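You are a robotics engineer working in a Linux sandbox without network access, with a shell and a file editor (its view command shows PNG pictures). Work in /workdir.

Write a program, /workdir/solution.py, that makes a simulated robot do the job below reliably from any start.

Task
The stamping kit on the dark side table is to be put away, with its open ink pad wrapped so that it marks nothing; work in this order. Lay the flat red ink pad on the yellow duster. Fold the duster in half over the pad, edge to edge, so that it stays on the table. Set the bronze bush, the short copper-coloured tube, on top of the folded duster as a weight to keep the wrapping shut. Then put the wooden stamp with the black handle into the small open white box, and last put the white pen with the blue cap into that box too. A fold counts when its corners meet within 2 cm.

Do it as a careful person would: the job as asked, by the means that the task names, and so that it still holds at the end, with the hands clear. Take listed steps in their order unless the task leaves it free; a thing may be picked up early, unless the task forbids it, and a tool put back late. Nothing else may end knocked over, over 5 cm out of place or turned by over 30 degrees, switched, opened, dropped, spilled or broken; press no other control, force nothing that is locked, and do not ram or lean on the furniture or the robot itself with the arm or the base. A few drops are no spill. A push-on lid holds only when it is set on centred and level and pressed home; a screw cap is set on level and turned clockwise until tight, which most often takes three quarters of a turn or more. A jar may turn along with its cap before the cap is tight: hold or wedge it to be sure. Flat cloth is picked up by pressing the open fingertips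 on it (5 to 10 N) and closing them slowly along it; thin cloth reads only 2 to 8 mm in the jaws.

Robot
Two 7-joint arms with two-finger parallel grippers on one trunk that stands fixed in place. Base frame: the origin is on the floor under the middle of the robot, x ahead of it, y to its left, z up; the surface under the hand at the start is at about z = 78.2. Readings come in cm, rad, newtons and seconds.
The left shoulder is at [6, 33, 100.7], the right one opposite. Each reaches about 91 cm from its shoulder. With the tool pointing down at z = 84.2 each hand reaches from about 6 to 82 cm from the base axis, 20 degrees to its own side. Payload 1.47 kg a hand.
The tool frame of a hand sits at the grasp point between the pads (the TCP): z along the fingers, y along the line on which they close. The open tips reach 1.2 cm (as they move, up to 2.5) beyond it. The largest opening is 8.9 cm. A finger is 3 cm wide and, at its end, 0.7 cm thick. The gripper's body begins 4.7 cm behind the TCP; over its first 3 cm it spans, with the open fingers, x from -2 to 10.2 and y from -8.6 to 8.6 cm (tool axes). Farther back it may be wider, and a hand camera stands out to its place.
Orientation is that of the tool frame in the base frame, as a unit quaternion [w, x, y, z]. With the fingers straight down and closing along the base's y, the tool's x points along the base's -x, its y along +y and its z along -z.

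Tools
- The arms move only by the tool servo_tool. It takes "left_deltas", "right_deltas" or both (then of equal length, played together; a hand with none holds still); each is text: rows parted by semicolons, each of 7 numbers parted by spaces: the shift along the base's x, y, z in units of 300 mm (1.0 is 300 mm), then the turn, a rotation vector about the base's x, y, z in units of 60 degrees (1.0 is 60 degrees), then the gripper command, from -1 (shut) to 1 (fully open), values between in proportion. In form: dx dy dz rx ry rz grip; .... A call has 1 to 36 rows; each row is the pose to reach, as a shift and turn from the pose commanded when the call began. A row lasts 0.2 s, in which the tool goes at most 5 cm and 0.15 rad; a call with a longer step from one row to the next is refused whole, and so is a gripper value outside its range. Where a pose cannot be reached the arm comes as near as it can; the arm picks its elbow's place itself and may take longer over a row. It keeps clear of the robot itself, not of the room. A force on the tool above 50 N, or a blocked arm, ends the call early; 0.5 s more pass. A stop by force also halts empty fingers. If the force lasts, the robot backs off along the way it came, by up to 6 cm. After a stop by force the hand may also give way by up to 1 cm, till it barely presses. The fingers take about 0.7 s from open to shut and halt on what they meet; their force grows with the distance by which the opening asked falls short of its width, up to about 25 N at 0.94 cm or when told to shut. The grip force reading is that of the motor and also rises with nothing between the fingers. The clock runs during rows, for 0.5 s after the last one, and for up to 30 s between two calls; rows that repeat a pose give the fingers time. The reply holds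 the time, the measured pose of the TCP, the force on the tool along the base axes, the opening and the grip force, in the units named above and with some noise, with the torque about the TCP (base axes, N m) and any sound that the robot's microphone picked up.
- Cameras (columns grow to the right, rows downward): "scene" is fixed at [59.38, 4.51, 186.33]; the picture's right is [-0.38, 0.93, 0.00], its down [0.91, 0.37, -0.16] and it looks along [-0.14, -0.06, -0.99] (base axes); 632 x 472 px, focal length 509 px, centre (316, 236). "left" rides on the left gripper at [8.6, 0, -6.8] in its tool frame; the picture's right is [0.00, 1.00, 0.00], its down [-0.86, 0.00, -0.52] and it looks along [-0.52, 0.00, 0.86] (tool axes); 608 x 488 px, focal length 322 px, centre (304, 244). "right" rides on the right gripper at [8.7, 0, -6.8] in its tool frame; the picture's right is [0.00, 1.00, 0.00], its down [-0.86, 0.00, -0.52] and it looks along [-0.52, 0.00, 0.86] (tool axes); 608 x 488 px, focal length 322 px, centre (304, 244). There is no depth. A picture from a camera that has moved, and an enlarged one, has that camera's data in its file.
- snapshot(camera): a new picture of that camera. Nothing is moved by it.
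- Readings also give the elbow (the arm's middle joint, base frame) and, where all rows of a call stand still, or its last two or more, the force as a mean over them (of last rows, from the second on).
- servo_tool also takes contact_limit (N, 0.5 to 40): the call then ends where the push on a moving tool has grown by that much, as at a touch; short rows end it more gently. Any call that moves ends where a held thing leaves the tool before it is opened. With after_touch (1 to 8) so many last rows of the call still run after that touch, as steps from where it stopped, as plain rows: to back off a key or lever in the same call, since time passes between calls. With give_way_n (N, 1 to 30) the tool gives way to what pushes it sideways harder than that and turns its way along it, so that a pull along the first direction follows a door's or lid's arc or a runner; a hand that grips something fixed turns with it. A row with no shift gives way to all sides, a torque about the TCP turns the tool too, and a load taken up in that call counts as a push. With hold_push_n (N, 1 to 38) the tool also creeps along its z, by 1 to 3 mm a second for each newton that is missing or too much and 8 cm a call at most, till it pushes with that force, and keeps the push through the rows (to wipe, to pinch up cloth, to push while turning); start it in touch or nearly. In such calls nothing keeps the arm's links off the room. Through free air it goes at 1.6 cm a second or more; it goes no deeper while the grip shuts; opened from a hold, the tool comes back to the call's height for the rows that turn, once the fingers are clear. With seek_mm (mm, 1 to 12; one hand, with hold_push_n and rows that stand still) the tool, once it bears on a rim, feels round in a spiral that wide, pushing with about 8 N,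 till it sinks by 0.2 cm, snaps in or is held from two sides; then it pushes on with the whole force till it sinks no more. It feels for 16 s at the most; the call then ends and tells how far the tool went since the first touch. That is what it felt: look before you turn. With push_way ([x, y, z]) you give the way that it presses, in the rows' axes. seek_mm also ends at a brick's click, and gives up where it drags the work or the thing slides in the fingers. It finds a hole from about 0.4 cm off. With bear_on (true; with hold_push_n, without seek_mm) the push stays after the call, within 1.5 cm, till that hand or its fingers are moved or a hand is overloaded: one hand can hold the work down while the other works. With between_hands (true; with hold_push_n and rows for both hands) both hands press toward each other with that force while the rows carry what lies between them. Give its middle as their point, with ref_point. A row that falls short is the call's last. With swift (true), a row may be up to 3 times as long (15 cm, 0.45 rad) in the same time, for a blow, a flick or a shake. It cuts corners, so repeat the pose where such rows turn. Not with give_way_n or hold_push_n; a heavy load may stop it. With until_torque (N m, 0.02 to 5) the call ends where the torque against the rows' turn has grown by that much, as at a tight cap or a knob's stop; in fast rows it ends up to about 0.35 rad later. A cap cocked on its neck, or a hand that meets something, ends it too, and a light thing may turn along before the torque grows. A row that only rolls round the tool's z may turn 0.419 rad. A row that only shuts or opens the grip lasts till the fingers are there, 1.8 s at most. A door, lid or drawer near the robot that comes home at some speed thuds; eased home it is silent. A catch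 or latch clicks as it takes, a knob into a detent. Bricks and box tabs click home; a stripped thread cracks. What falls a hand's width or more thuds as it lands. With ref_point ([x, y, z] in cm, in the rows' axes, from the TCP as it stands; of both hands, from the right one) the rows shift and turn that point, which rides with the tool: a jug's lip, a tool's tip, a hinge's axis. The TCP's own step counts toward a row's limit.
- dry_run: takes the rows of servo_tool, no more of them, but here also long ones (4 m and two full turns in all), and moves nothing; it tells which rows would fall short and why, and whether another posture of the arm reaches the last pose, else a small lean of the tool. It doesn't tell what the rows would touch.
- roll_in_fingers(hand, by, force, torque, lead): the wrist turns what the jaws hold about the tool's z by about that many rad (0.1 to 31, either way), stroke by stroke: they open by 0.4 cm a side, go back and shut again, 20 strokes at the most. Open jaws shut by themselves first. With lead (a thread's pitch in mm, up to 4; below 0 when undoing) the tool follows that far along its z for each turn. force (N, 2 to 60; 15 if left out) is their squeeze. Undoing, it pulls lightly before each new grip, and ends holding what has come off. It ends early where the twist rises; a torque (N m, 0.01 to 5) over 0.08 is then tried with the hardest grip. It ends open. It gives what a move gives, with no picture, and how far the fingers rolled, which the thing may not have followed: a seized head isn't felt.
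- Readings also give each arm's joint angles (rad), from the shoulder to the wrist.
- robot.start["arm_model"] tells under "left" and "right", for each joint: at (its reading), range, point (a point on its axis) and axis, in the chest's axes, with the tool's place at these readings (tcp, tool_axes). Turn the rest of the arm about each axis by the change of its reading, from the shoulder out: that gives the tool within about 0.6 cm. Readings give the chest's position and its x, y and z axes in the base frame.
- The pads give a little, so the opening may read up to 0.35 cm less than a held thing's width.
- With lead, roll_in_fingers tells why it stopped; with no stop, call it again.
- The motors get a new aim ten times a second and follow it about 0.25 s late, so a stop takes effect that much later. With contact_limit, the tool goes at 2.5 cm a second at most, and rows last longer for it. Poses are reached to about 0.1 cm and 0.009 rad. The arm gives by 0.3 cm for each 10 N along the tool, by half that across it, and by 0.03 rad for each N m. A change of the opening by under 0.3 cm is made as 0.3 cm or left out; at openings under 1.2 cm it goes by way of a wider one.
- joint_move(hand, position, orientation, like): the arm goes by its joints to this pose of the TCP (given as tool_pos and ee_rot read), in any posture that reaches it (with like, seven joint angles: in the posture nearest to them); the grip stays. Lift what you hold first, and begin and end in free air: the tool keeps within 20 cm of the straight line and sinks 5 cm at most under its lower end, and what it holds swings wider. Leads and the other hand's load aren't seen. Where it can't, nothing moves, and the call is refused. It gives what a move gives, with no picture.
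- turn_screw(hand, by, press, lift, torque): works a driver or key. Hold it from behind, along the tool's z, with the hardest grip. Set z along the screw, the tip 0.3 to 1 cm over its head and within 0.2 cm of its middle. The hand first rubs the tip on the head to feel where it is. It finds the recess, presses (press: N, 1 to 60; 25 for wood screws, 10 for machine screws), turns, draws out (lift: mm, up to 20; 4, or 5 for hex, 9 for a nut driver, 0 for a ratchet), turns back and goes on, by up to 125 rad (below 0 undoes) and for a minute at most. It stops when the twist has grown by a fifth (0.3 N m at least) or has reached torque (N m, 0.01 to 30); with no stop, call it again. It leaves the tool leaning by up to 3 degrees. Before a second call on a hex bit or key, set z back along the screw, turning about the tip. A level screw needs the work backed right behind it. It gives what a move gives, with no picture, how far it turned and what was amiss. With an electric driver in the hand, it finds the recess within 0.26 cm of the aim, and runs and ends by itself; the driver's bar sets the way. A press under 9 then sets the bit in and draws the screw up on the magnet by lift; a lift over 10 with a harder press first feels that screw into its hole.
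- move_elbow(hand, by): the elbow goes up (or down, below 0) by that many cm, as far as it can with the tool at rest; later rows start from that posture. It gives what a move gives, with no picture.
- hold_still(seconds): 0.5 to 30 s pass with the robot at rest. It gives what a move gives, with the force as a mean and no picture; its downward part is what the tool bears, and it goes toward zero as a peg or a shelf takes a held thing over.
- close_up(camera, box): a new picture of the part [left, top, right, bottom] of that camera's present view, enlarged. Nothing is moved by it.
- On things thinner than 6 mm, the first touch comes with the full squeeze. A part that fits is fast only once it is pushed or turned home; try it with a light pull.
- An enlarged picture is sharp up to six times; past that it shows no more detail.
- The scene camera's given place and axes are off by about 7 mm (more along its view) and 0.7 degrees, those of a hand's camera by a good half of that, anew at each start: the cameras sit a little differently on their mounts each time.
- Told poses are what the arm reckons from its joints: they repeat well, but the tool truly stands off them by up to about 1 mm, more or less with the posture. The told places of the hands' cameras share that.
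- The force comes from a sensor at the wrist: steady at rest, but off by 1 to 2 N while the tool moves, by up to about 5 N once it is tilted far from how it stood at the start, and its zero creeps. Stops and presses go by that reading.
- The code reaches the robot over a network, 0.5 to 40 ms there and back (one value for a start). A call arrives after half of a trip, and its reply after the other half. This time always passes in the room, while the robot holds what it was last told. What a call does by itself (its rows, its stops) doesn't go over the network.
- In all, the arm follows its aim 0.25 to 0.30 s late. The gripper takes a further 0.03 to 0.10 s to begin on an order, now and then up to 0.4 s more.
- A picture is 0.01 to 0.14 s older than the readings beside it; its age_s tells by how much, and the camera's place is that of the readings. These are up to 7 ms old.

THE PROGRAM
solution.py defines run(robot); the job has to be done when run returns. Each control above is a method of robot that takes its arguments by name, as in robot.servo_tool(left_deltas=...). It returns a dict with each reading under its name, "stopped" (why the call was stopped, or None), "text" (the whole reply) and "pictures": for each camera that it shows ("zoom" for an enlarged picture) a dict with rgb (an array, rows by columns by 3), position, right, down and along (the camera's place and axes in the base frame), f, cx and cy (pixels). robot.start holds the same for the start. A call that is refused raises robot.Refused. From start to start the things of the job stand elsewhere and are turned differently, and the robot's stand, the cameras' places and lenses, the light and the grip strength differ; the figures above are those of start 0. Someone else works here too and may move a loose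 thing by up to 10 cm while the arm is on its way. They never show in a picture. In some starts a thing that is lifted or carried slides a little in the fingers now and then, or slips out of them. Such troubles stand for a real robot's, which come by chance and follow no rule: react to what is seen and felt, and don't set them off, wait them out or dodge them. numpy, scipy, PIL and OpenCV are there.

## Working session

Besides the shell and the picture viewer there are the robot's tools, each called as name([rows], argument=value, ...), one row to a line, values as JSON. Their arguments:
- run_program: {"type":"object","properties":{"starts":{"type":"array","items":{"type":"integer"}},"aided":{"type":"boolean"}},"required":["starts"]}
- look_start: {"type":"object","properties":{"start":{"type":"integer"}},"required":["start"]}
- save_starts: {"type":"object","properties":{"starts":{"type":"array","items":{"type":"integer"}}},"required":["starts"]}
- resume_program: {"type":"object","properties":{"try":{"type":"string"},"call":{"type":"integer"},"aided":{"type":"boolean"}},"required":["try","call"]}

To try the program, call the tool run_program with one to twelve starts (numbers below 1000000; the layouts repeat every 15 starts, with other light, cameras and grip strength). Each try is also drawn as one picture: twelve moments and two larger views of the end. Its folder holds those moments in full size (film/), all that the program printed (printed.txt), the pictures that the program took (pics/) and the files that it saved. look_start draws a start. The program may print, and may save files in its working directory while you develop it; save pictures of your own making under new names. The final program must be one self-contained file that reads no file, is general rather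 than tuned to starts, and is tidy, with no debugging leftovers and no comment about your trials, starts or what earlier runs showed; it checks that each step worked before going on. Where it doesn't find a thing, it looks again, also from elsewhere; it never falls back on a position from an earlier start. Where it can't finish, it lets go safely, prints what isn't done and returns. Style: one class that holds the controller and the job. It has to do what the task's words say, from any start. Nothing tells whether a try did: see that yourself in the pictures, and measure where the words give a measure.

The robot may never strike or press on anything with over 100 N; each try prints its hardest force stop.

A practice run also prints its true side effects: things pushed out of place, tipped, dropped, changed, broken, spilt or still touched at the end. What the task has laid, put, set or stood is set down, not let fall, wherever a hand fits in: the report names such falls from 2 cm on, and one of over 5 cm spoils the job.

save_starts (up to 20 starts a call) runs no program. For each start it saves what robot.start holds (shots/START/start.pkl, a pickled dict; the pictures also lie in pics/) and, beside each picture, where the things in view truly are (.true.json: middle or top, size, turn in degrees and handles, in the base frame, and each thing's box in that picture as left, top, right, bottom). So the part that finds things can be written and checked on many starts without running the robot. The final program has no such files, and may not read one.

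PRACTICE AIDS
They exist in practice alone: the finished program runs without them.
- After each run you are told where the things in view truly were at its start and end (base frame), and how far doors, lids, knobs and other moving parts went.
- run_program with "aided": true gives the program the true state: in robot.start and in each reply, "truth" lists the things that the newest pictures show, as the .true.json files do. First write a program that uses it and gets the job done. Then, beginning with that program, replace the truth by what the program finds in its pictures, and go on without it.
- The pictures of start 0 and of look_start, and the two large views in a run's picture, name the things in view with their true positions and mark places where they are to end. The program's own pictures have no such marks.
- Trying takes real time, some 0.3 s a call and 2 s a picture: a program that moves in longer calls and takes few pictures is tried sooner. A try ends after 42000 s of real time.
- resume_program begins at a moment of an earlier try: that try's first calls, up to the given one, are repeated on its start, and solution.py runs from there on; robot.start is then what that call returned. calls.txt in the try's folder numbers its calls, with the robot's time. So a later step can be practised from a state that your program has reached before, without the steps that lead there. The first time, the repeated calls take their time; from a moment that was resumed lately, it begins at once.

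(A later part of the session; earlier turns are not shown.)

```bash
cd /workdir; cat src/a_head.py src/b_move.py
```

```text
"""Puts the stamping kit away: wraps the ink pad in the duster, weights the wrapping with the
bush, then puts the stamp and the pen into the box.

Lengths are in cm and angles in rad. A *frame* is a 4 x 4 matrix, in base axes unless it says
otherwise. A *pose* of a hand is [x, y, z, yaw, lean x, lean y]: its yaw counts whole turns of
the wrist, and its lean is the way in which the fingers point off straight down.
"""
from collections import Counter, namedtuple
from contextlib import suppress
from copy import copy
from functools import partial
from itertools import combinations, product
from types import SimpleNamespace

import cv2
import numpy as np
from scipy.ndimage import maximum_filter1d
from scipy.optimize import least_squares
from scipy.spatial import cKDTree
from scipy.spatial.transform import Rotation


# ------------------------------------------------------------------------------------ geometry

def shift(x=0.0, y=0.0, z=0.0):
    frame = np.eye(4)
    frame[:3, 3] = x, y, z
    return frame


def turn(x=0.0, y=0.0, z=0.0):
    frame = np.eye(4)
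    frame[:3, :3] = cv2.Rodrigues(np.array([x, y, z], float))[0]
    return frame


def out_of(frame, points):
    """Points given in a frame, in the axes that the frame is given in."""
    return np.asarray(points, float) @ frame[:3, :3].T + frame[:3, 3]


def into(frame, points):
    return (np.asarray(points, float) - frame[:3, 3]) @ frame[:3, :3]


def unit(vector):
    return vector / np.linalg.norm(vector)


def heading(vector):
    return np.arctan2(vector[1], vector[0])


def raised(pose, by):
    return pose + [0, 0, by, 0, 0, 0]


def prism(outline, low, high):
    heights = np.linspace(low, high, int(np.ceil((high - low) / 0.8)) + 1)
    return np.array([(x, y, z) for z in heights for x, y in outline])


def block(length, width, low, high):
    """Points on the sides of an upright block."""
    xs, ys = (np.linspace(-side / 2, side / 2, int(1.5 * side) + 2) for side in (length, width))
    return prism([*product(xs, ys[[0, -1]]), *product(xs[[0, -1]], ys[1:-1])], low, high)


def drum(radius, low, high):
    """Points on the side of an upright cylinder."""
    angles = np.linspace(0, 2 * np.pi, 20, endpoint=False)
    return prism(radius * np.c_[np.cos(angles), np.sin(angles)], low, high)


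def rod(radius, start, end, height):
    """Points on the side of a cylinder that lies along x."""
    return drum(radius, start, end)[:, ::-1] + [0, 0, height]


# ----------------------------------------------------------------------------------- the robot

HANDS = ("left", "right")
CAMERAS = ("scene",) + HANDS
SIDE = {"left": 1, "right": -1}
SHOULDER = {hand: np.array([6.0, 33.0 * SIDE[hand], 100.7]) for hand in HANDS}
PARKED = {"left": np.array([29.0, 51.0, 106.0, 1.5, 0, 0]),
          "right": np.array([22.0, -21.0, 109.0, -0.2, 0, 0])}
FINGERS_DOWN = np.diag([-1.0, 1.0, -1.0, 1.0])
WIDE_OPEN = 8.9
WRIST_BEHIND, WRIST_ASIDE = 24.7, 7.6      # the wrist's centre, from the TCP
WRIST_RANGE = 14.5, 63.4                   # its distance from the shoulder
ROLL_MARGIN = 0.15                         # kept from the ends of the last joint
SWING = 14.0                               # the room that a hand needs to turn round
FOREARM_ROOM = 11.0                        # and that the forearm likes beside the wrist
# A finger's half width and thickness, from a distance behind its tip on.
FINGER_SHAPE = ((1.5, 0.7, 0.0), (1.5, 1.3, 2.2), (1.8, 2.4, 4.6), (1.8, 3.4, 5.4),
                (1.8, 4.1, 6.0), (1.8, 5.1, 6.45))

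MOST_ROWS = 36
BRISK, CAREFUL, GENTLE = 4.0, 2.5, 0.4     # the longest shift in a row
TURN_STEP = 0.12                           # the longest turn in a row
TOUCH = 2.5                                # the rise in force, in N, that counts as a touch
HOVER = 13.0                               # the TCP's height at which a hand passes over all things
CARRY_GAP = 1.8                            # the height at which a load passes over what is below
TAKE_HOLD, LET_GO = 1.6, 1.2               # how much wider than a thing the jaws open for that
FIRM_GRIP = 1.5                            # the greatest penalty of a grip for a long way


def tip_length(opening):
    """How far the fingertips reach beyond the TCP."""
    return np.interp(opening, [0, 3, 5, 7, WIDE_OPEN], [2.45, 2.45, 2.23, 1.83, 1.2])


# ---------------------------------------------------------------------------------- the things

# How a part stands out from what is round it: weights of log red, green and blue, and by how
# much at least.
LIGHT, WHITE, DARK = ((1, 0, 0), 0.1), ((0, 0, 1), 0.1), ((0, -1, 0), 0.2)
GREY, BLUE, RED, BRONZE = ((-1, 0, 1), 0), ((-1, 0, 1), 0.3), ((1, -1, 0), 0.3), ((1, 0, -1), 0.1)

# A place to grip: its middle, its width, how far the fingertips go past it, and the axis along
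# which the jaws close, or None where the thing is round.
Hold = namedtuple("Hold", "point width depth axis", defaults=[None])

# A thing's frame lies under its middle, with x along its length. Its parts are convex, listed
# from the bottom up, each with its contrast or None. It looks the same after a turn by `period`,
# shows best at the height `level`, and may come to rest turned by one of its `falls`.
Thing = namedtuple("Thing", "parts period level holds falls", defaults=[(), ()])

KNOB = np.vstack([drum(0.75, 4.4, 4.4), drum(1.45, 5.9, 6.4), drum(1.0, 7.7, 7.7)])
THINGS = {
    "pad": Thing(
        parts=[(block(10, 7, 0, 1.2), GREY), (block(8.8, 5.8, 1.3, 1.3), RED)],
        period=np.pi, level=1.3, holds=[Hold((0, 0, 0.7), 7.0, 0.6, axis=1)]),
    "bush": Thing(
        parts=[(drum(2.2, 0, 3), BRONZE), (drum(2.2, 3, 3), LIGHT), (drum(1.6, 3, 3), DARK)],
        period=0.0, level=3.0, falls=[turn(x=np.pi / 2)],
        holds=[Hold((0, 0, 1.5), 4.4, 1.0), Hold((0, 0, 1.5), 3.0, 1.5, axis=2)]),
    "stamp": Thing(
        parts=[(block(5.6, 2.7, 0, 0.4), None), (block(6, 3, 0.4, 2.2), LIGHT),
               (drum(0.7, 2.2, 4.4), None), (KNOB, GREY)],
        period=np.pi, level=2.2, falls=[turn(x=np.pi / 2), turn(y=1.9)],
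        holds=[Hold((0, 0, 5.9), 2.9, 2.2), Hold((0, 0, 1.3), 3.0, 1.5, axis=1),
               Hold((0, 0, 1.3), 6.0, 1.2, axis=0)]),
    "pen": Thing(
        parts=[(rod(0.42, -7.1, 2.0, 0.45), WHITE), (rod(0.48, 2.0, 7.1, 0.48), BLUE)],
        period=2 * np.pi, level=0.45,
        holds=[Hold((x, 0, 0.45), 1.0, 0.5) for x in (0, -1.5, 1.5, -4, 4, -6, 6)]),
    "box": Thing(
        parts=[(block(15.2, 11.2, 0, 7), None), (block(16, 12, 0, 7), None),
               (block(16, 12, 7, 7), LIGHT), (block(15.2, 11.2, 7, 7), None)],
        period=np.pi, level=7.0),
}
BOX_INSIDE = np.array([7.6, 5.6])          # half its length and width
BOX_FLOOR, BOX_HEIGHT = 0.4, 7.0
FOR_THE_BOX = ("stamp", "pen")
CLOTH = 0.15                               # the duster's thickness
TABLE_ROUGHLY = 78.2                       # where the cameras begin to look for the table top
WALL_FITTINGS = 3.0                        # how far things stand out from the wall behind it
GOOD_MATCH = 0.4                           # the score that confirms a thing at its last place
NEW_MATCH = 0.48                           # the score that finds it at a new one
SURE_MATCH = 0.55                          # the score above which no other place is tried
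MOST_TRIES, MOST_MISHAPS = 6, 16
GOALS = ("lay the pad on the duster", "fold the duster over the pad",
         "set the bush on the duster", "put the stamp into the box", "put the pen into the box")

# ------------------------------------------------------------------------------------ the fold

FAR, NEAR = 1, -1
PAD_FROM_MIDDLE = 5.2
WRAPPED_HEIGHT = 1.6
BITE = 2.3                                 # how far from the far edge the inner finger presses
PINCH_INSET = 1.6                          # and how far from the side edge
PINCH_OPENING = BITE + 0.8
ARC = 0.42                                 # the height of the corners' way, to its length
HEM = 1.1                                  # how much of that stays turned up
LANDING_HEIGHT = 0.8                       # the fingertips' height when they let go
RELEASE_OPENING = 2.0


class StampKitJob:
    """Sees, plans and moves. A step that goes wrong raises RuntimeError and is tried again."""


    def __init__(self, robot):
        self.robot = robot
        self.state = dict(robot.start)
        self.asked_opening = dict.fromkeys(HANDS, WIDE_OPEN)
        self.mounts = {camera: np.zeros(6) for camera in CAMERAS}
        self.top = TABLE_ROUGHLY
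        self.table = self.table_half = self.paper = self.duster = None
        self.places = {}            # each thing's frame, as last seen
        self.load = None            # what a hand carries
        self.ink_shows = True
        self.bite = BITE
        self.undone = list(GOALS)
        self.shunned = []           # poses at which a move has failed

    # -------------------------------------------------------------------------------- moving

    def opening(self, hand):
        return self.state[hand + "_grip_width"]

    def tool(self, hand):
        rotation = Rotation.from_quat(np.roll(self.state[hand + "_ee_rot"], -1))
        return shift(*self.state[hand + "_tool_pos"]) @ turn(*rotation.as_rotvec())

    def pose(self, hand):
        return self.pose_of(hand, self.tool(hand), self.state[hand + "_joint angles"][6])

    @staticmethod
    def frame_of(pose):
        return shift(*pose[:3]) @ turn(pose[5], -pose[4]) @ turn(z=pose[3]) @ FINGERS_DOWN

    @staticmethod
    def pose_of(hand, frame, last_joint=0.0):
        """A tool frame's pose, with the yaw that has the last joint nearest to this angle."""
        along = frame[:3, 2]
        aside = max(np.linalg.norm(along[:2]), 1e-9)
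        lean = along[:2] / aside * np.arctan2(aside, -along[2])
        yaw = heading(-(turn(-lean[1], lean[0]) @ frame)[:3, 0])
        near = heading(frame[:3, 3] - SHOULDER[hand]) + SIDE[hand] * (np.pi + last_joint)
        return np.r_[frame[:3, 3], near + (yaw - near + np.pi) % (2 * np.pi) - np.pi, lean]

    def play(self, ways, openings=None, **options):
        """Sends each hand through its poses, a row each; tells whether a touch ended that."""
        count = len(next(iter(ways.values())))
        for first in range(0, count, MOST_ROWS):
            deltas = {}
            for hand, way in ways.items():
                now, rows = self.tool(hand), []
                for row in range(first, min(first + MOST_ROWS, count)):
                    if openings is not None:
                        self.asked_opening[hand] = np.broadcast_to(openings, count)[row]
                    frame = self.frame_of(way[row])
                    rotation = Rotation.from_matrix(frame[:3, :3] @ now[:3, :3].T).as_rotvec()
                    values = [*(frame - now)[:3, 3] / 30, *rotation / np.radians(60),
                              2 * self.asked_opening[hand] / WIDE_OPEN - 1]
                    rows.append(" ".join(f"{value:.5f}" for value in values))
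                deltas[hand + "_deltas"] = "; ".join(rows)
            self.state.update(self.robot.servo_tool(**deltas, **options))
            stop = self.state["stopped"]
            if stop and "as much as was asked" in stop:
                return True
            if stop:
                raise RuntimeError(stop)
        return False

    @staticmethod
    def in_steps(stations, step):
        """Fills in the rows between stations, each of which has one pose for each hand."""
        rows = []
        for start, end in zip(stations, stations[1:]):
            count = max(np.linalg.norm((end - start)[..., :3], axis=-1).max() / step,
                        np.linalg.norm((end - start)[..., 3:], axis=-1).max() / TURN_STEP)
            rows += list(np.linspace(start, end, int(count) + 2)[1:])
        return np.array(rows + rows[-1:])

    def move(self, ways, step=BRISK, opening=None, **options):
        """Moves hands together, in straight lines, through their poses."""
        stations = np.stack([[self.pose(hand), *way] for hand, way in ways.items()], axis=1)
        rows = self.in_steps(stations, step).swapaxes(0, 1)
        return self.play(dict(zip(ways, rows)), opening, **options)

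    def feel(self, hand, pose):
        """Moves slowly to a pose, or till the hand touches something; tells whether it did."""
        return self.move({hand: [pose]}, GENTLE, contact_limit=TOUCH)

    def descend(self, ways):
        """Lowers hands through what should be free air."""
        if self.move(ways, CAREFUL, contact_limit=2 * TOUCH):
            raise RuntimeError("a hand met something on its way down")

    def set_jaws(self, hand, opening):
        self.play({hand: [self.pose(hand)] * 2}, opening)

    def hover(self, pose, height=HOVER):
        return raised(pose, max(0.0, self.top + height - pose[2]))

    def off_the_walls(self, pose):
        """The nearest pose at which the hand and the arm have room to turn."""
        spot = into(self.table, pose[:3])
        spot[0] = min(spot[0], self.table_half[0] - SWING)
        spot[1] = max(spot[1], SWING - self.table_half[1])
        return np.r_[out_of(self.table, spot), pose[3:]]

    def route(self, start, end):
        """A way between two poses on which the wrist turns only well away from the walls."""
        if np.linalg.norm((end - start)[3:]) < 0.15:
            return [start, start, end, end]
        return [start, self.off_the_walls(start), self.off_the_walls(end), end]

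    def tuck_elbow(self):
        """Lifts the right elbow back over its arm if it has swung out toward the counter."""
        out = heading(self.pose("right")[:3] - SHOULDER["right"])
        if into(shift(*SHOULDER["right"]) @ turn(z=out), self.state["right_elbow"])[1] < -3:
            self.state.update(self.robot.move_elbow(hand="right", by=10))

    def follow(self, ways, last_leg, step, opening=None):
        """Moves hands along their ways, minding the elbow before so many last poses."""
        self.move({hand: way[:-last_leg] for hand, way in ways.items()}, step, opening)
        if "right" in ways:
            self.tuck_elbow()
        self.move({hand: way[-last_leg:] for hand, way in ways.items()}, step)

    def travel(self, goals, opening=None):
        """Takes empty hands to their poses, above all things; the other hand is parked first."""
        idle = {hand: PARKED[hand] for hand in HANDS if hand not in goals
                and np.linalg.norm(self.pose(hand) - PARKED[hand]) > 2}
        for poses, width in ((idle, None), (goals, opening)):
            if poses:
                self.follow({hand: self.route(self.hover(self.pose(hand)), pose)
                             for hand, pose in poses.items()}, 1, BRISK, width)
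        for hand, pose in goals.items():
            self.confirm_pose(hand, pose)

    def confirm_pose(self, hand, pose):
        error = self.pose(hand) - pose
        if np.linalg.norm(error[:3]) > 0.8 or np.linalg.norm(error[3:]) > 0.08:
            self.shunned.append(pose)
            raise RuntimeError(f"the {hand} hand did not get where it was sent")
```

```bash
cd /workdir; cat src/c_see.py src/d_find.py
```

```text
    # ------------------------------------------------------------------------------- cameras

    def view_of(self, camera, picture):
        """A picture with its camera's place, corrected for how the camera sits on its mount."""
        mount = self.mounts[camera]
        axes = np.array([picture["right"], picture["down"], picture["along"]], float).T
        return SimpleNamespace(
            camera=camera, picture=picture, rgb=picture["rgb"], focal=picture["f"],
            centre=np.array([picture["cx"], picture["cy"]]) - 0.5,
            eye=np.array(picture["position"]) + axes @ mount[:3],
            axes=axes @ turn(*mount[3:])[:3, :3])

    @staticmethod
    def pixels(view, points):
        rays = (points - view.eye) @ view.axes
        return view.centre + view.focal * rays[..., :2] / np.maximum(rays[..., 2:], 0.3)

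    @staticmethod
    def on_plane(view, pixels, height):
        rays = np.c_[(pixels - view.centre) / view.focal, np.ones(len(pixels))] @ view.axes.T
        return view.eye + rays * (height - view.eye[2]) / rays[:, 2:]

    @staticmethod
    def grid(middle, half, step):
        """Points on a level plane round a middle; rows go along x and columns along y."""
        rows, columns = (np.arange(-n, n + 1) * step
                         for n in np.ceil(np.broadcast_to(half, 2) / step))
        x, y = np.meshgrid(rows, columns, indexing="ij")
        return middle + np.dstack([x, y, np.zeros_like(x)])

    def sample(self, view, image, grid, step):
        """The image as it would look from straight above, were all of it in the grid's plane."""
        blur = max(0.3, 0.4 * step * view.focal / (view.eye[2] - grid[0, 0, 2]))
        image = cv2.GaussianBlur(image.astype(np.float32), (0, 0), blur)
        return cv2.remap(image, self.pixels(view, grid).astype(np.float32), None, cv2.INTER_LINEAR)

    def hide(self, view, frame, parts):
        """Marks the pixels that convex parts in a frame cover as not clear."""
        for points in parts:
            outline = self.pixels(view, out_of(frame, points)).astype(np.int32)
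            cv2.fillConvexPoly(view.clear, cv2.convexHull(outline), 0)

    def prepare(self, view):
        """Adds to a view which pixels the hands leave clear, and how bright the table is."""
        view.clear = np.ones(view.rgb.shape[:2], np.uint8)
        for hand in HANDS:
            blocks = self.corners(self.hand_blocks(self.opening(hand)))
            if view.camera == "scene":
                self.hide(view, self.tool(hand), blocks)
            elif view.camera == hand:
                finger = blocks[:len(FINGER_SHAPE)].clip([-np.inf, self.opening(hand) / 2, -np.inf])
                self.hide(view, self.tool(hand), [*finger, *finger * [1, -1, 1]])
        red, green, _ = view.rgb[::4, ::4].reshape(-1, 3).T + 4.0
        brown = (green < 0.82 * red) & (green > 0.6 * red) & (red < 140)
        view.brightness = np.median(red[brown]) if brown.any() else np.median(red)
        return view

    def look(self, camera):
        return self.prepare(
            self.view_of(camera, self.robot.snapshot(camera=camera)["pictures"][camera]))

    def look_closely(self, points):
        """The part of the scene camera's view that holds these points, enlarged."""
        scene = self.view_of("scene", self.robot.start["pictures"]["scene"])
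        size = np.array(scene.rgb.shape[1::-1])
        pixels = np.clip(self.pixels(scene, points), 0, size)
        extent = size * np.clip(np.max((np.ptp(pixels, axis=0) + 16) / size), 0.17, 1)
        low = np.clip((pixels.min(0) + pixels.max(0) - extent) / 2, 0, size - extent)
        reply = self.robot.close_up(camera="scene", box=[int(v) for v in (*low, *(low + extent))])
        return self.prepare(self.view_of("scene", reply["pictures"]["zoom"]))

    # --------------------------------------------------------------------------- calibration

    def speckle_pairs(self, views, search):
        """For each two views, the pixels at which both show the same speckles of the table."""
        step, patch = 0.2, 10
        grid = self.grid([52, -5, self.top], [38, 50], step)
        square = np.ones((2 * patch + 1,) * 2, np.uint8)
        speckles, bare = [], []
        for view in views:
            image = self.sample(view, np.log(view.rgb[..., 0] + 20.0), grid, step)
            ground = cv2.medianBlur((image * 40).astype(np.uint8), 11).astype(np.float32) / 40
            darkest, lightest = cv2.erode(ground, square), cv2.dilate(ground, square)
            speckles.append(np.clip(image - ground, -0.2, 0.8))
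            bare.append((lightest - darkest < 0.45) & (darkest > 2) & (ground < np.log(170)))
        pairs, reach = [], patch + int(search / step)
        for a, b in combinations(range(len(views)), 2):
            both = np.pad((bare[a] & bare[b])[reach:-reach, reach:-reach], reach)
            spots = cv2.goodFeaturesToTrack(speckles[a], 40, 0.05, 12, mask=both.astype(np.uint8))
            found = []
            for j, i in [] if spots is None else spots.reshape(-1, 2).astype(int):
                match = cv2.matchTemplate(
                    speckles[b][i - reach:i + reach + 1, j - reach:j + reach + 1],
                    speckles[a][i - patch:i + patch + 1, j - patch:j + patch + 1],
                    cv2.TM_CCOEFF_NORMED)
                match = cv2.resize(match, None, fx=5, fy=5, interpolation=cv2.INTER_LANCZOS4)
                if match.max() > 0.7:
                    off = np.array(np.unravel_index(match.argmax(), match.shape)) - len(match) // 2
                    found.append([grid[i, j], grid[i, j] + [*(off * step / 5), 0]])
            if len(found) > 3:
                here, there = np.swapaxes(found, 0, 1)
                pairs.append((a, b, self.pixels(views[a], here), self.pixels(views[b], there)))
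        return pairs

    def calibrate(self, shots, search, felt_top=None):
        """Fits the cameras' mounts and the table's height so that all shots agree."""
        def views_with(values):
            self.top = values[0] if felt_top is None else felt_top
            self.mounts = dict(zip(CAMERAS, values[1:].reshape(3, 6)))
            return [self.view_of(*shot) for shot in shots]

        def misfit(values):
            views = views_with(values)
            gaps = [self.on_plane(views[a], here, self.top)
                    - self.on_plane(views[b], there, self.top) for a, b, here, there in pairs]
            return np.concatenate([gap[:, :2].ravel() / 0.1 for gap in gaps]
                                  + [(values - expected) / spread])

        expected = np.r_[self.top, np.zeros(18)]
        spread = np.r_[2.0, np.tile([0.3] * 3 + [0.006] * 3, 3)]
        guess = np.concatenate([[self.top], *self.mounts.values()])
        pairs = self.speckle_pairs(views_with(guess), search)
        views_with(least_squares(misfit, guess, loss="soft_l1", x_scale=spread).x)

    def measure_table(self, view):
        """Fits a rectangle to the dark brown top, and gives a bare spot in easy reach."""
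        step = 0.5
        grid = self.grid([55, 0, self.top], [50, 75], step)
        colour = cv2.medianBlur(self.sample(view, view.rgb, grid, step).astype(np.uint8), 5) + 4.0
        red, green, blue = np.moveaxis(colour, 2, 0)
        brown = ((green < 0.83 * red) & (green > 0.55 * red) & (red < 1.5 * view.brightness)
                 & (blue / green > green / red - 0.03))
        brown = cv2.morphologyEx(brown.astype(np.uint8), cv2.MORPH_OPEN, np.ones((5, 5), np.uint8))
        points = grid[self.largest(cv2.dilate(brown, np.ones((5, 5), np.uint8))) & (brown > 0)]
        if len(points) * step ** 2 < 1000:
            raise RuntimeError("the table is not in view")
        fits = [(turn(z=yaw), np.percentile(into(turn(z=yaw), points), [1, 99], axis=0))
                for yaw in np.radians(np.arange(-30, 30, 0.5))]
        axes, (low, high) = min(fits, key=lambda fit: np.prod(np.ptp(fit[1], axis=0)[:2]))
        self.table = axes @ shift(*(low + high) / 2)
        self.table_half = (high - low)[:2] / 2 + step
        room = cv2.distanceTransform(brown, cv2.DIST_L2, 3)
        handy = self.on_table(grid, 5) & (np.linalg.norm(grid[..., :2] - [42, 0], axis=2) < 19)
        return grid[handy][room[handy].argmax()]

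    def on_table(self, points, margin=0.0):
        return np.all(np.abs(into(self.table, points)[..., :2]) < self.table_half - margin, -1)

    # ------------------------------------------------------------------------ finding things

    @staticmethod
    def largest(mask):
        count, labels, stats, _ = cv2.connectedComponentsWithStats(mask.astype(np.uint8))
        return labels == (1 + np.argmax(stats[1:, cv2.CC_STAT_AREA]) if count > 1 else -1)

    @staticmethod
    def coloured(colour, rgb, brightness):
        """Which pixels have the colour of the duster, the ink or the paper."""
        red, green, blue = np.moveaxis(rgb + 4.0, 2, 0)
        return {
            "yellow": (blue < 0.6 * green) & (green > 0.71 * red) & (red > 1.1 * brightness),
            "red": (green < 0.52 * red) & (blue > 0.76 * green),
            "white": (red > 1.4 * brightness) & (blue > 0.7 * green) & (green > 0.8 * red),
        }[colour]

    @staticmethod
    def edges(image):
        """The edges' directions, as the cosine and sine of twice their angle; 0 where even."""
        image = cv2.GaussianBlur(image, (0, 0), 0.7)
        down, across = (np.atleast_3d(cv2.Sobel(image, -1, *order)) for order in ((0, 1), (1, 0)))
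        field = np.dstack([(down ** 2 - across ** 2).sum(2), (2 * down * across).sum(2)])
        return field / (np.linalg.norm(field, axis=2, keepdims=True) + 0.25)

    @staticmethod
    def points_of(name):
        return np.vstack([points for points, _ in THINGS[name].parts])

    @staticmethod
    def template(view, parts, frame, anchor, step, size):
        """Which part of a thing, counted from 1, would show in each cell of a grid."""
        labels = np.zeros((2 * size + 1,) * 2, np.uint8)
        back_to_front = 1 if into(frame, view.eye)[2] > 2 else -1
        for label, (points, _) in list(enumerate(parts, 1))[::back_to_front]:
            rays = out_of(frame, points) - view.eye
            flat = view.eye + rays * (anchor[2] - view.eye[2]) / rays[:, 2:]
            outline = np.round(16 * ((flat - anchor)[:, 1::-1] / step + size)).astype(np.int32)
            cv2.fillConvexPoly(labels, cv2.convexHull(outline), label, shift=4)
        return labels

    @staticmethod
    def weighed(image, weights):
        """The image's weighted mean under each placing of the weights."""
        weights = weights / max(np.linalg.norm(np.atleast_3d(weights), axis=2).sum(), 1)
        return cv2.matchTemplate(np.float32(image), np.float32(weights), cv2.TM_CCORR)

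    def contrast(self, seen, inside, weights, least):
        """How clearly an area stands out from the band round it, from -1 to 1, at each placing."""
        image = seen.colour @ np.float32(weights)
        band = cv2.dilate(np.uint8(inside), None, iterations=round(0.6 / seen.step)) - inside
        shown, sums, squares = np.array([[self.weighed(seen.clear * image ** power, area)
                                          for area in (inside, band)] for power in range(3)])
        means, mean_squares = [sums, squares] / np.maximum(shown, 0.01)
        rise = (means[0] - means[1]) * (shown.min(0) > 0.2)
        variance = np.abs(mean_squares - means ** 2).sum(0)
        return np.clip(5 * (rise - least), -1, rise / np.sqrt(rise ** 2 + 2 * variance + 0.01))

    def agreement(self, seen, parts, labels):
        """How well a template fits at each placing, half by its edges and half by its contrasts."""
        outline = self.edges(np.float32(labels))
        shown = self.weighed(seen.clear, np.linalg.norm(outline, axis=2))
        contrast = np.mean([self.contrast(seen, labels == label, *look)
                            for label, (_, look) in enumerate(parts, 1)
                            if look and np.sum(labels == label) * seen.step ** 2 > 2] or [0], axis=0)
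        return (self.weighed(seen.edges, outline) + shown * contrast) / np.maximum(2 * shown, 1.2)

    def match(self, view, name, frame, span, step, turns, count=1):
        """The best (score, frame) pairs among level shifts and turns of a thing's frame."""
        parts = THINGS[name].parts
        anchor = out_of(frame, [0, 0, THINGS[name].level])
        if name == "stamp" and self.boxed(name, frame):     # its wood fades in the box's shade
            parts, anchor = parts[-1:], out_of(frame, KNOB.mean(0))
        offsets = out_of(frame, np.vstack([points for points, _ in parts])) - anchor
        sight = anchor - view.eye
        radius = (np.linalg.norm(offsets[:, :2], axis=1).max() + 1
                  + np.abs(offsets[:, 2]).max() * min(1.0, np.linalg.norm(sight[:2] / sight[2])))
        size = int(radius / step) + 1
        grid = self.grid(anchor, np.add(span, size * step), step)
        colour = np.log((self.sample(view, view.rgb, grid, step) + 15) / 80)
        clear = cv2.erode(self.sample(view, view.clear, grid, step), None, iterations=2)
        seen = SimpleNamespace(colour=colour, clear=clear, step=step,
                               edges=self.edges(colour) * clear[..., None])
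        frames = [turn(z=angle) @ shift(*-anchor) @ frame for angle in turns]
        scores = np.array([
            self.agreement(seen, parts, self.template(view, parts, shift(*anchor) @ turned, anchor, step, size))
            for turned in frames])
        spots, found = grid[size:-size, size:-size], []
        over_box = self.in_box(spots) & (name != "box")
        possible = self.on_table(spots) & (over_box == self.on_box(name, frame))
        best = np.where(possible, scores.max(0), -1)
        for _ in range(count):
            i, j = np.unravel_index(best.argmax(), best.shape)
            found.append((best[i, j], shift(*spots[i, j]) @ frames[scores[:, i, j].argmax()]))
            best[np.linalg.norm(spots - spots[i, j], axis=2) < 2] = -1
        return found

    def turn_step(self, name):
        return 0.8 / np.linalg.norm(self.points_of(name)[:, :2], axis=1).max()

    def refine(self, view, name, frame):
        """The (score, frame) of a thing that lies near a frame."""
        upright = abs(frame[2, 2]) > 0.7 and THINGS[name].falls
        looks_round = upright and (self.boxed(name, frame) or not THINGS[name].period)
        for span, step, spread in ((1.6, 0.2, 1.0), (0.4, 0.08, 0.33)):
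            turns = [0] if looks_round else np.linspace(-spread, spread, 5) * self.turn_step(name)
            score, frame = self.match(view, name, frame, span, step, turns)[0]
        return score, frame

    def search(self, view, name, middle, span):
        """The (score, frame) of a thing anywhere round a middle, or in the box or on its rim."""
        thing, found = THINGS[name], []
        areas = [(middle, span, 0)]
        if name in FOR_THE_BOX:
            areas += [(self.places["box"][:3, 3], 13, height) for height in (BOX_FLOOR, BOX_HEIGHT)]
        for (middle, span, height), attitude in product(areas, (np.eye(4), *thing.falls)):
            fallen = attitude[2, 2] < 1
            turns = np.arange(0, 2 * np.pi if fallen else thing.period + 0.01, self.turn_step(name))
            frame = self.settled(name, shift(*middle) @ attitude, height)
            for _, rough in self.match(view, name, frame, span, 0.3, turns, 1 if height else 3):
                rough = self.settled(name, rough, height or self.floor_under(name, rough))
                _, rough = self.match(view, name, rough, 2.5, 0.3, turns)[0]
                score, exact = self.refine(view, name, rough)
                found.append((score - 0.03 * fallen, exact))
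        return max(found, key=lambda fit: fit[0])

    def in_box(self, points):
        """Which of the points lie over the box's floor."""
        if "box" not in self.places:
            return np.zeros(np.shape(points)[:-1], bool)
        return np.all(np.abs(into(self.places["box"], points)[..., :2]) < BOX_INSIDE, -1)

    def foot_height(self, name, frame):
        return out_of(frame, self.points_of(name))[:, 2].min() - self.top

    def on_box(self, name, frame):
        """Whether a thing rests on the box's floor or rim."""
        middle = out_of(frame, self.points_of(name).mean(0))
        return bool(name != "box" and self.in_box(middle) and self.foot_height(name, frame) > 0.2)

    def boxed(self, name, frame):
        return self.on_box(name, frame) and self.foot_height(name, frame) < 0.65 * BOX_HEIGHT

    def floor_under(self, name, frame):
        """How far above the table a thing would rest at a frame."""
        if name == "box":
            return 0.0
        if self.in_box(frame[:3, 3]):
            return BOX_FLOOR
        along, across, _ = np.abs(into(self.duster.frame, frame[:3, 3]))
        if along > self.duster.depths.mean() / 2 or across > self.duster.widths.mean() / 2:
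            return 0.0
        return WRAPPED_HEIGHT if self.doubled() and across < 5 else CLOTH

    def settled(self, name, frame, height):
        """A thing's frame, lowered or raised till its foot is that far above the table."""
        return shift(z=height - self.foot_height(name, frame)) @ frame

    def find(self, view, name, area=None):
        """Updates a thing's place if the view shows it there, or in an area (middle, span)."""
        if name == "duster":
            return self.find_duster(view)
        last, score, frame = self.places.get(name), -1, None
        if last is not None:
            score, frame = self.refine(view, name, last)
        if score < SURE_MATCH or self.displacement(name, last, frame) > 1:
            other_score, other = self.search(view, name, *area or (last[:3, 3], 13))
            if other_score > max(score + 0.03, NEW_MATCH):
                score = other_score
                frame = other if last is None else self.aligned(name, other, last)
        if score > GOOD_MATCH:
            self.places[name] = frame
        return score > GOOD_MATCH

    @staticmethod
    def aligned(name, frame, like):
        """Of the frames in which a thing looks the same as in this one, the nearest to another."""
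        angle, period = heading(like[:3, 0] @ frame[:3, :3]), THINGS[name].period
        return frame @ turn(z=period * round(angle / period) if period else angle)

    def displacement(self, name, one, other):
        """How far apart a thing's points are in two frames, seen from above."""
        points = self.points_of(name)
        return np.linalg.norm((out_of(one, points) - out_of(other, points))[:, :2], axis=1).max()

    def patch_of(self, view, colour, step):
        """The table's points in the largest patch of a colour, and whether all its rim shows."""
        grid = self.grid(self.table[:3, 3], self.table_half + 8, step)
        rgb = self.sample(view, view.rgb, grid, step)
        square = np.ones((3, 3), np.uint8)
        mask = self.coloured(colour, rgb, view.brightness) & self.on_table(grid)
        patch = self.largest(cv2.morphologyEx(mask.astype(np.uint8), cv2.MORPH_OPEN, square))
        around = cv2.dilate(patch.astype(np.uint8), square, iterations=2) > 0
        return grid[patch], np.all(self.sample(view, view.clear, grid, step)[around] > 0.5)

    def find_duster(self, view):
        """Measures the duster's outline; its frame's x points away from the robot."""
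        step = 0.12
        points, whole = self.patch_of(view, "yellow", step)
        if not whole or len(points) * step ** 2 < 80:
            return False
        angle = cv2.minAreaRect(points[:, :2].astype(np.float32))[2]
        axes = turn(z=np.radians((angle + 45) % 90 - 45))
        corners = np.array([[self.corner_of(points, axes, end, hand) for end in (FAR, NEAR)]
                            for hand in HANDS])
        across = (corners[0] - corners[1]).mean(0)
        self.duster = SimpleNamespace(
            frame=shift(*corners.mean((0, 1))) @ turn(z=heading(across) - np.pi / 2),
            corners=corners, points=points[::11], area=len(points) * step ** 2,
            depths=np.linalg.norm(corners[:, 0] - corners[:, 1], axis=1),
            widths=np.linalg.norm(corners[0] - corners[1], axis=1))
        return True

    @staticmethod
    def corner_of(points, frame, end, hand):
        return points[np.argmax(into(frame, points) @ [end, SIDE[hand], 0])]

    def look_down_on(self, spot):
        """A hand's view of a spot on the table, from nearly straight above."""
        hand = "left" if into(self.table, spot)[1] > 5 else "right"
        out = (spot - SHOULDER[hand])[:2]
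        x, y = SHOULDER[hand][:2] + unit(out) * np.clip(np.linalg.norm(out) - 4, 30, 70)
        pose = np.r_[x, y, self.top + 17, heading(out) + SIDE[hand] * np.pi, 0.35 * unit(out)]
        self.travel({hand: self.off_the_walls(pose)}, WIDE_OPEN)
        return self.look(hand)

    def locate(self, view, name):
        """Finds a thing in a view of the whole table, or else with the hands' cameras."""
        if self.find(view, name, (self.table[:3, 3], self.table_half + 8)):
            return
        spots = [self.places[known][:3, 3] for known in (name, "box") if known in self.places]
        spots += [out_of(self.table, [x, y, 0]) for y in (0, -24, 24) for x in (-12, 12)]
        if not any(self.find(self.look_down_on(spot), name, (spot, 18)) for spot in spots):
            raise RuntimeError(f"the {name} is nowhere to be seen")

    def look_at_table(self):
        return self.look_closely(out_of(self.table, block(*2 * self.table_half, 0, 0)))

    def survey(self):
        """With both hands parked, finds where everything is now."""
        self.travel({})
        view = self.look_at_table()
        self.paper, _ = self.patch_of(view, "white", 0.8)
        self.locate(view, "duster")
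        self.ink_shows = len(self.patch_of(view, "red", 0.2)[0]) > 40
        for name in self.in_sight():
            self.locate(view, name)

    def in_sight(self):
        return ("box", "bush", "stamp", "pen") + (() if self.doubled() else ("pad",))

    def get_bearings(self):
        """Calibrates the cameras against each other, and feels for the table's height."""
        shots = [(camera, self.robot.start["pictures"][camera]) for camera in CAMERAS]
        for x, y, height, yaw in ((36, 17, 22, 1.05), (42, 15, 14, 2.6)):
            self.move({hand: [np.array([x, y * side, self.top + height, yaw * side, 0, 0])]
                       for hand, side in SIDE.items()}, opening=WIDE_OPEN)
            shots += [(hand, self.look(hand).picture) for hand in HANDS]
        self.move({hand: [PARKED[hand]] for hand in HANDS})
        shots.append(("scene", self.look("scene").picture))
        self.calibrate(shots, 3.6)
        spot = self.measure_table(self.prepare(self.view_of(*shots[-1])))
        hand = "left" if spot[1] > 0 else "right"
        pose = self.pose_of(hand, shift(*spot) @ turn(z=SIDE[hand] * np.pi / 2) @ FINGERS_DOWN)
        self.travel({hand: self.hover(pose)}, 2.0)
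        tips = tip_length(self.opening(hand))
        if self.feel(hand, raised(pose, tips + 1.2)) or not self.feel(hand, raised(pose, tips - 1.5)):
            raise RuntimeError("the table's top is not where it is seen")
        self.calibrate(shots, 1.0, felt_top=self.pose(hand)[2] - tips)
        self.measure_table(self.prepare(self.view_of(*shots[-1])))
```

```bash
cd /workdir; cat src/e_plan.py
```

```text
    # ------------------------------------------------------------------------------ planning

    @staticmethod
    def hand_blocks(opening):
        """Blocks (ranges of x, y and z in the tool frame) round the jaws, then round the rest."""
        tips, inner, knuckles = tip_length(opening), opening / 2, 6.4 + opening / 4
        jaws = [[(-half, half), (-inner - thick, inner + thick), (-7, tips - up)]
                for half, thick, up in FINGER_SHAPE]
        return np.array(jaws + [[(-2, 2), (-knuckles, knuckles), (-10, -4.35)],
                                [(0, 10.2), (-1.8, 1.8), (-14, -4.7)],
                                [(-2.6, 2.6), (-5.5, 5.5), (-15, -7.1)],
                                [(-4, 4), (-3.5, 3.5), (-28, -7.1)]])

    @staticmethod
    def corners(blocks):
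        return blocks[:, [0, 1, 2], list(product((0, 1), repeat=3))]

    def body_of(self, name):
        return out_of(self.places[name], self.points_of(name))

    def skyline(self, names):
        """These things' highest points and a few below, which a hand from above can't pass."""
        points = np.vstack([self.body_of(name) for name in names])
        points = points[np.argsort(-points[:, 2])]
        tops = points[np.unique(np.round(points[:, :2] / 0.4), axis=0, return_index=True)[1]]
        columns = np.vstack([tops - [0, 0, depth] for depth in (0, 3, 6)])
        return columns[columns[:, 2] > self.top]

    def others(self, name):
        return [other for other in self.places if other != name]

    @staticmethod
    def clearance(frame, blocks, points):
        """The least distance from the blocks in a frame to the points, if it is under 3."""
        local = into(frame, points)
        near = np.all((local > blocks[..., 0].min(0) - 3) & (local < blocks[..., 1].max(0) + 3), 1)
        local = local[near, None]
        outside = np.maximum(np.maximum(blocks[..., 0] - local, local - blocks[..., 1]), 0)
        return np.sqrt((outside ** 2).sum(2).min(initial=9))

    @staticmethod
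    def gap(points, others):
        """The least level distance between two sets of points."""
        return cKDTree(others[:, :2]).query(points[:, :2])[0].min(initial=np.inf)

    def strain(self, hand, pose):
        """How awkward a pose is for the arm; infinite if it is out of reach."""
        wrist = self.frame_of(pose) @ shift(z=-WRIST_BEHIND)
        shoulder = into(wrist, SHOULDER[hand])
        span = np.hypot(shoulder[2], np.linalg.norm(shoulder[:2]) - WRIST_ASIDE)
        out = heading(pose[:3] - SHOULDER[hand])
        roll_left = np.pi - abs(SIDE[hand] * (pose[3] - out) - np.pi)
        if not WRIST_RANGE[0] < span < WRIST_RANGE[1] or roll_left < ROLL_MARGIN:
            return np.inf
        leaning = 8 * np.linalg.norm(pose[4:]) - 4 * pose[4:] @ [np.cos(out), np.sin(out)]
        from_counter = self.table_half[1] + into(self.table, wrist[:3, 3])[1]
        failures = sum(np.linalg.norm((pose - bad) * [1, 1, 0, 8, 8, 8]) < 1 for bad in self.shunned)
        return (leaning + max(0, 0.7 - roll_left) + 0.6 * max(0, FOREARM_ROOM - from_counter)
                + 3 * failures)

    def wall_room(self, pose, blocks):
        """How far the hand is from the wall behind the table and the counter on its right."""
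        x, y, z = into(self.table, out_of(self.frame_of(pose), self.corners(blocks))).T
        return min(self.table_half[0] - np.max(x + WALL_FITTINGS * (z > 12)),
                   self.table_half[1] + y.min())

    def cost(self, hand, pose, opening, obstacles, rise, bound=np.inf):
        """How bad it is to come down on a pose from that far above; infinite if it can't be."""
        strain = max(self.strain(hand, pose), self.strain(hand, raised(pose, rise)))
        if strain >= bound:
            return np.inf
        frame, blocks = self.frame_of(pose), self.hand_blocks(opening)
        walls = min(self.wall_room(pose, blocks), self.wall_room(raised(pose, rise), blocks))
        things = self.clearance(frame, blocks, obstacles)
        if min(walls, things) < 0.15 or out_of(frame, self.corners(blocks))[..., 2].min() < self.top:
            return np.inf
        return strain + 0.6 / things + max(0, 1 - walls / 3)

    def grasps(self, name, hand):
        """The (penalty, hold, tool frame) of each way to grip a thing where it lies."""
        thing, place, body = THINGS[name], self.places[name], self.body_of(name)
        spindle = place[:3, 2 if thing.falls else 0]
        upright = abs(spindle[2]) > 0.7
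        for hold in thing.holds:
            point = out_of(place, hold.point)
            if hold.axis is not None:
                closing, turns = place[:3, hold.axis], 2
            else:
                closing, turns = (place[:3, 1], 12) if upright else (np.cross([0, 0, 1], spindle), 2)
            if abs(closing[2]) > 0.5 or body[:, 2].max() > point[2] + 5:
                continue
            for yaw in heading(closing) + np.pi / 2 + np.arange(turns) * 2 * np.pi / turns:
                leans = [turn(y=angle) for angle in (0, -0.15, 0.15, -0.3, 0.3, -0.5, 0.5, -0.8, 0.8)]
                if upright and name == "stamp":     # a knob can be taken from any side
                    out = heading(point - SHOULDER[hand]) - yaw
                    leans += [turn(by * np.sin(out), -by * np.cos(out)) for by in (0.15, 0.3)]
                for lean in leans:
                    frame = (shift(*point) @ turn(z=yaw) @ lean @ FINGERS_DOWN
                             @ shift(z=hold.depth - tip_length(hold.width)))
                    tips = out_of(frame, self.corners(self.hand_blocks(hold.width))[0])
                    lift = max(0, body[:, 2].min() + 0.17 - tips[:, 2].min())
                    penalty = 0.4 * abs(hold.point[0]) + 14 * (1 - lean[2, 2])
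                    yield penalty, hold, shift(z=lift) @ frame

    def best_target(self, load, targets, bound=np.inf):
        """The cost and the hand's pose for the best of the (penalty, frame) targets of a load."""
        obstacles, best = self.skyline(self.others(load.name)), (bound, None)
        for penalty, target in sorted(targets, key=lambda option: option[0]):
            if penalty >= best[0]:
                break
            pose = self.pose_of(load.hand, target @ np.linalg.inv(load.grip))
            rise = CARRY_GAP + BOX_HEIGHT * self.in_box(target[:3, 3])
            cost = penalty + self.cost(load.hand, pose, load.hold.width + LET_GO, obstacles, rise,
                                       best[0] - penalty)
            if cost < best[0]:
                best = cost, pose
        return best

    def plan_grasp(self, name, targets, worst_grip=FIRM_GRIP):
        """The load that a thing best becomes on its way to one of the targets; or None."""
        obstacles, options = self.skyline(self.others(name)), []
        for hand in HANDS:
            for penalty, hold, frame in self.grasps(name, hand):
                pose = self.pose_of(hand, frame)
                crossing = max(0, -SIDE[hand] * pose[1]) / 20
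                cost = self.cost(hand, pose, hold.width + TAKE_HOLD, obstacles, HOVER - 2)
                load = SimpleNamespace(name=name, hand=hand, hold=hold, origin=pose,
                                       grip=np.linalg.inv(frame) @ self.places[name])
                if penalty <= worst_grip:
                    options.append((penalty + crossing + cost, load))
        least, best = np.inf, None
        for cost, load in sorted(options, key=lambda option: option[0]):
            if cost >= least:
                break
            more, pose = self.best_target(load, targets, least - cost)
            if pose is not None:
                least, best = cost + more, load
        return best

    def safest_route(self, end):
        """The load's route, bent so that a slip would most likely leave it on the bare table."""
        hand = self.load.hand
        things = np.vstack([self.skyline(self.others(self.load.name)), self.duster.points])
        things = cKDTree(things[:, :2])

        def risk(route):
            poses = self.in_steps(route, 2.0)
            return np.sum(1 + 3 * (things.query(poses[:, :2])[0] < 6)
                          + 6 * ~self.on_table(poses[:, :3], 5)
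                          + 50 * np.isinf([self.strain(hand, pose) for pose in poses]))

        start, first, last, end = straight = self.route(self.pose(hand), end)
        bends = [self.off_the_walls((first + last) / 2 + [x, y, 0, 0, 0, 0])
                 for x, y in product(range(-21, 22, 7), repeat=2)]
        return min([straight] + [[start, first, bend, last, end] for bend in bends], key=risk)

    def skimming(self, poses):
        """The poses at the least heights at which the load and its hand pass over all things."""
        cloth = self.duster.points[::9] + [0, 0, WRAPPED_HEIGHT * self.doubled()]
        obstacles = np.vstack([self.skyline(self.others(self.load.name)), cloth])
        blocks, poses = self.hand_blocks(self.load.hold.width), np.array(poses)
        for pose in poses:
            body = out_of(self.frame_of(pose) @ self.load.grip, self.points_of(self.load.name))
            below = cKDTree(body[:, :2]).query(obstacles[:, :2])[0] < 2.5
            pose[2] += obstacles[below, 2].max(initial=self.top) + CARRY_GAP - body[:, 2].min()
            while self.clearance(self.frame_of(pose), blocks, obstacles) < 1.5:
                pose[2] += 0.5
        poses[:, 2] = maximum_filter1d(poses[:, 2], 3)
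        return poses

    def free_spots(self, name, keep_off, toward):
        """Targets on the bare table, clear of some points, the better the nearer to a place."""
        place = self.places[name]
        resting = shift(-place[0, 3], -place[1, 3], -self.body_of(name)[:, 2].min()) @ place
        shape = self.points_of(name)[::3]
        trees = [(cKDTree(points[:, :2]), room) for points, room in (
            (self.skyline(self.others(name)), 3.5), (self.skyline(["box"]), 8.0),
            (self.paper, 1.5), (keep_off, 5.0))]
        spots = out_of(self.table, self.grid([0, 0, 0], self.table_half - 8, 3.0).reshape(-1, 3))
        targets = []
        for spot, yaw in product(spots, np.arange(-3, 5) * np.pi / 4):
            target = shift(*spot) @ turn(z=yaw) @ resting
            points = out_of(target, shape)
            if self.on_table(points, 3).all() and all(
                    tree.query(points[:, :2])[0].min() > room for tree, room in trees):
                targets.append((0.15 * np.linalg.norm(spot - toward) + 0.3 * abs(yaw), target))
        return targets

    def pad_targets(self):
        """On the duster's near half, with room at the fold for the cloth to rise over it."""
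        middle = self.duster.frame @ shift(-PAD_FROM_MIDDLE, 0, CLOTH)
        return [(0, middle @ turn(z=yaw)) for yaw in (np.pi / 2, -np.pi / 2)]

    def bush_targets(self):
        middle = self.duster.frame @ shift(0.3, 0, WRAPPED_HEIGHT)
        return [(0, middle @ turn(z=yaw) @ end_up) for yaw in np.arange(12) * np.pi / 6
                for end_up in (np.eye(4), shift(z=3) @ turn(x=np.pi))]

    def stamp_targets(self):
        """In the box's corners, standing or lying as it does now, and best out of the pen's way."""
        rest = self.places["stamp"]
        rest = turn(z=-heading(rest[:3, 0])) @ shift(*-rest[:3, 3]) @ rest
        pen, targets = self.plan_grasp("pen", self.pen_targets()), []
        for quarter, corner in product(range(4), np.array([*product((1, -1), repeat=2)])):
            turned = turn(z=quarter * np.pi / 2) @ rest
            points = out_of(turned, self.points_of("stamp"))
            x, y = corner * (BOX_INSIDE - 0.6 - (points[:, :2] * corner).max(0))
            spot = self.places["box"] @ shift(x, y, BOX_FLOOR - points[:, 2].min())
            hindrance = 0
            if pen:
                later = copy(self)
                later.places = {**self.places, "stamp": spot @ turned}
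                hindrance, _ = later.best_target(pen, later.pen_targets(), 14)
            targets += [(hindrance + 2 * inward + 3 * drop,
                         spot @ shift(*-inward * corner, drop) @ turned)
                        for inward, drop in product((0, 1), (0, 0.7, 1.4))]
        return targets

    def pen_targets(self):
        """Lines across the box's floor past the stamp, or just above if the hand needs that."""
        stamp, targets = self.skyline(["stamp"]), []
        shape = np.array([[(-7.1, 7.1), (-0.5, 0.5), (0, 10)]])
        axis = shift(z=THINGS["pen"].level)
        attitudes = [turn(z=way) @ axis @ turn(x=roll) @ np.linalg.inv(axis)
                     for roll, way in product((0, 0.15, -0.15, 0.3, -0.3), (0, np.pi))]
        for yaw, y in product(np.radians(np.arange(-40, 41, 10)), np.arange(-4, 4.1)):
            line = shift(0, y, BOX_FLOOR) @ turn(z=yaw)
            walls = np.min(BOX_INSIDE - np.abs(out_of(line, self.corners(shape))[..., :2]))
            for drop in (0, 0.5, 1.0, 1.5, 2.5, 3.5):
                target = self.places["box"] @ shift(z=drop) @ line
                room = min(walls, self.clearance(target, shape, stamp))
                if room > 0.6:
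                    penalty = drop + 0.6 * drop ** 2 + 2 / room
                    targets += [(penalty, target @ attitude) for attitude in attitudes]
        return targets

    def along_fold(self, distance):
        """The change of a pose that takes it toward the duster's far edge."""
        return np.r_[distance * self.duster.frame[:3, 0], 0, 0, 0]

    def fold_way(self, hand, far, near):
        """A hand's poses from its pinch at a far corner, over the pad, to the near corner."""
        away, left = self.duster.frame[:3, :2].T
        inward = -SIDE[hand] * PINCH_INSET * left + [0, 0, tip_length(0)]
        start = far - self.bite * away + inward + [0, 0, CLOTH]
        end = near + (self.bite - HEM) * away + inward + [0, 0, LANDING_HEIGHT]
        rise = np.array([0, 0, ARC * np.linalg.norm(end - start)])
        attitude = turn(z=heading(away) - np.pi / 2) @ FINGERS_DOWN
        spots = [start + (end - start) * (1 - np.cos(angle)) / 2 + rise * np.sin(angle)
                 for angle in np.linspace(0, np.pi, 25)]
        return np.array([self.pose_of(hand, shift(*spot) @ attitude) for spot in spots])

    def fold_sweep(self, by):
        """The (pose, blocks) of the hands in a fold of the shifted duster; None if out of reach."""
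        sweep = []
        for hand, corners in zip(HANDS, self.duster.corners):
            way = self.fold_way(hand, *corners + by)
            pinch = way[0] + self.along_fold(PINCH_OPENING / 2)
            release = way[-1] - self.along_fold(RELEASE_OPENING / 2)
            if self.strain(hand, raised(pinch, 2)) == np.inf:
                return None
            sweep += [(pinch, self.hand_blocks(PINCH_OPENING)),
                      (release, self.hand_blocks(RELEASE_OPENING))]
            sweep += [(pose, self.hand_blocks(0.5)) for pose in way[::3]]
        return sweep

    def plan_site(self):
        """Where the duster can be folded with the least ado: its shift, and what is in the way."""
        tops = {name: self.skyline([name]) for name in self.places}
        away = self.duster.frame[:3, 0]
        shifts = [self.duster.frame[:3, :2] @ step
                  for step in product(np.arange(-18, 4, 1.5), np.arange(-9, 10, 1.5))]
        best, least = None, np.inf
        for by in sorted(shifts, key=np.linalg.norm):
            length = np.linalg.norm(by)
            if length >= least:
                break
            spare = 1.2 if length else 0.05 if self.pad_laid() else 0.4
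            sweep = self.fold_sweep(by + spare * away) and self.fold_sweep(by)
            if not sweep or min(self.wall_room(*stage) for stage in sweep) < spare - 0.5:
                continue
            cloth = np.vstack([self.duster.points + part * by for part in (0.3, 0.65, 1)])
            in_way = [name for name, points in tops.items() if (length or name != "pad") and min(
                self.gap(points, cloth),
                *(self.clearance(self.frame_of(pose), blocks, points) for pose, blocks in sweep)
            ) < spare]
            hemmed_in = length and (self.gap(cloth, self.paper) < 0.6
                                    or not self.on_table(cloth, 2).all())
            ado = length + 6 * len(in_way)
            if "box" not in in_way and not hemmed_in and ado < least:
                best, least = SimpleNamespace(shift=by, in_way=in_way, cloth=cloth), ado
        if best is None:
            raise RuntimeError("there is no room to fold the duster")
        return best
```

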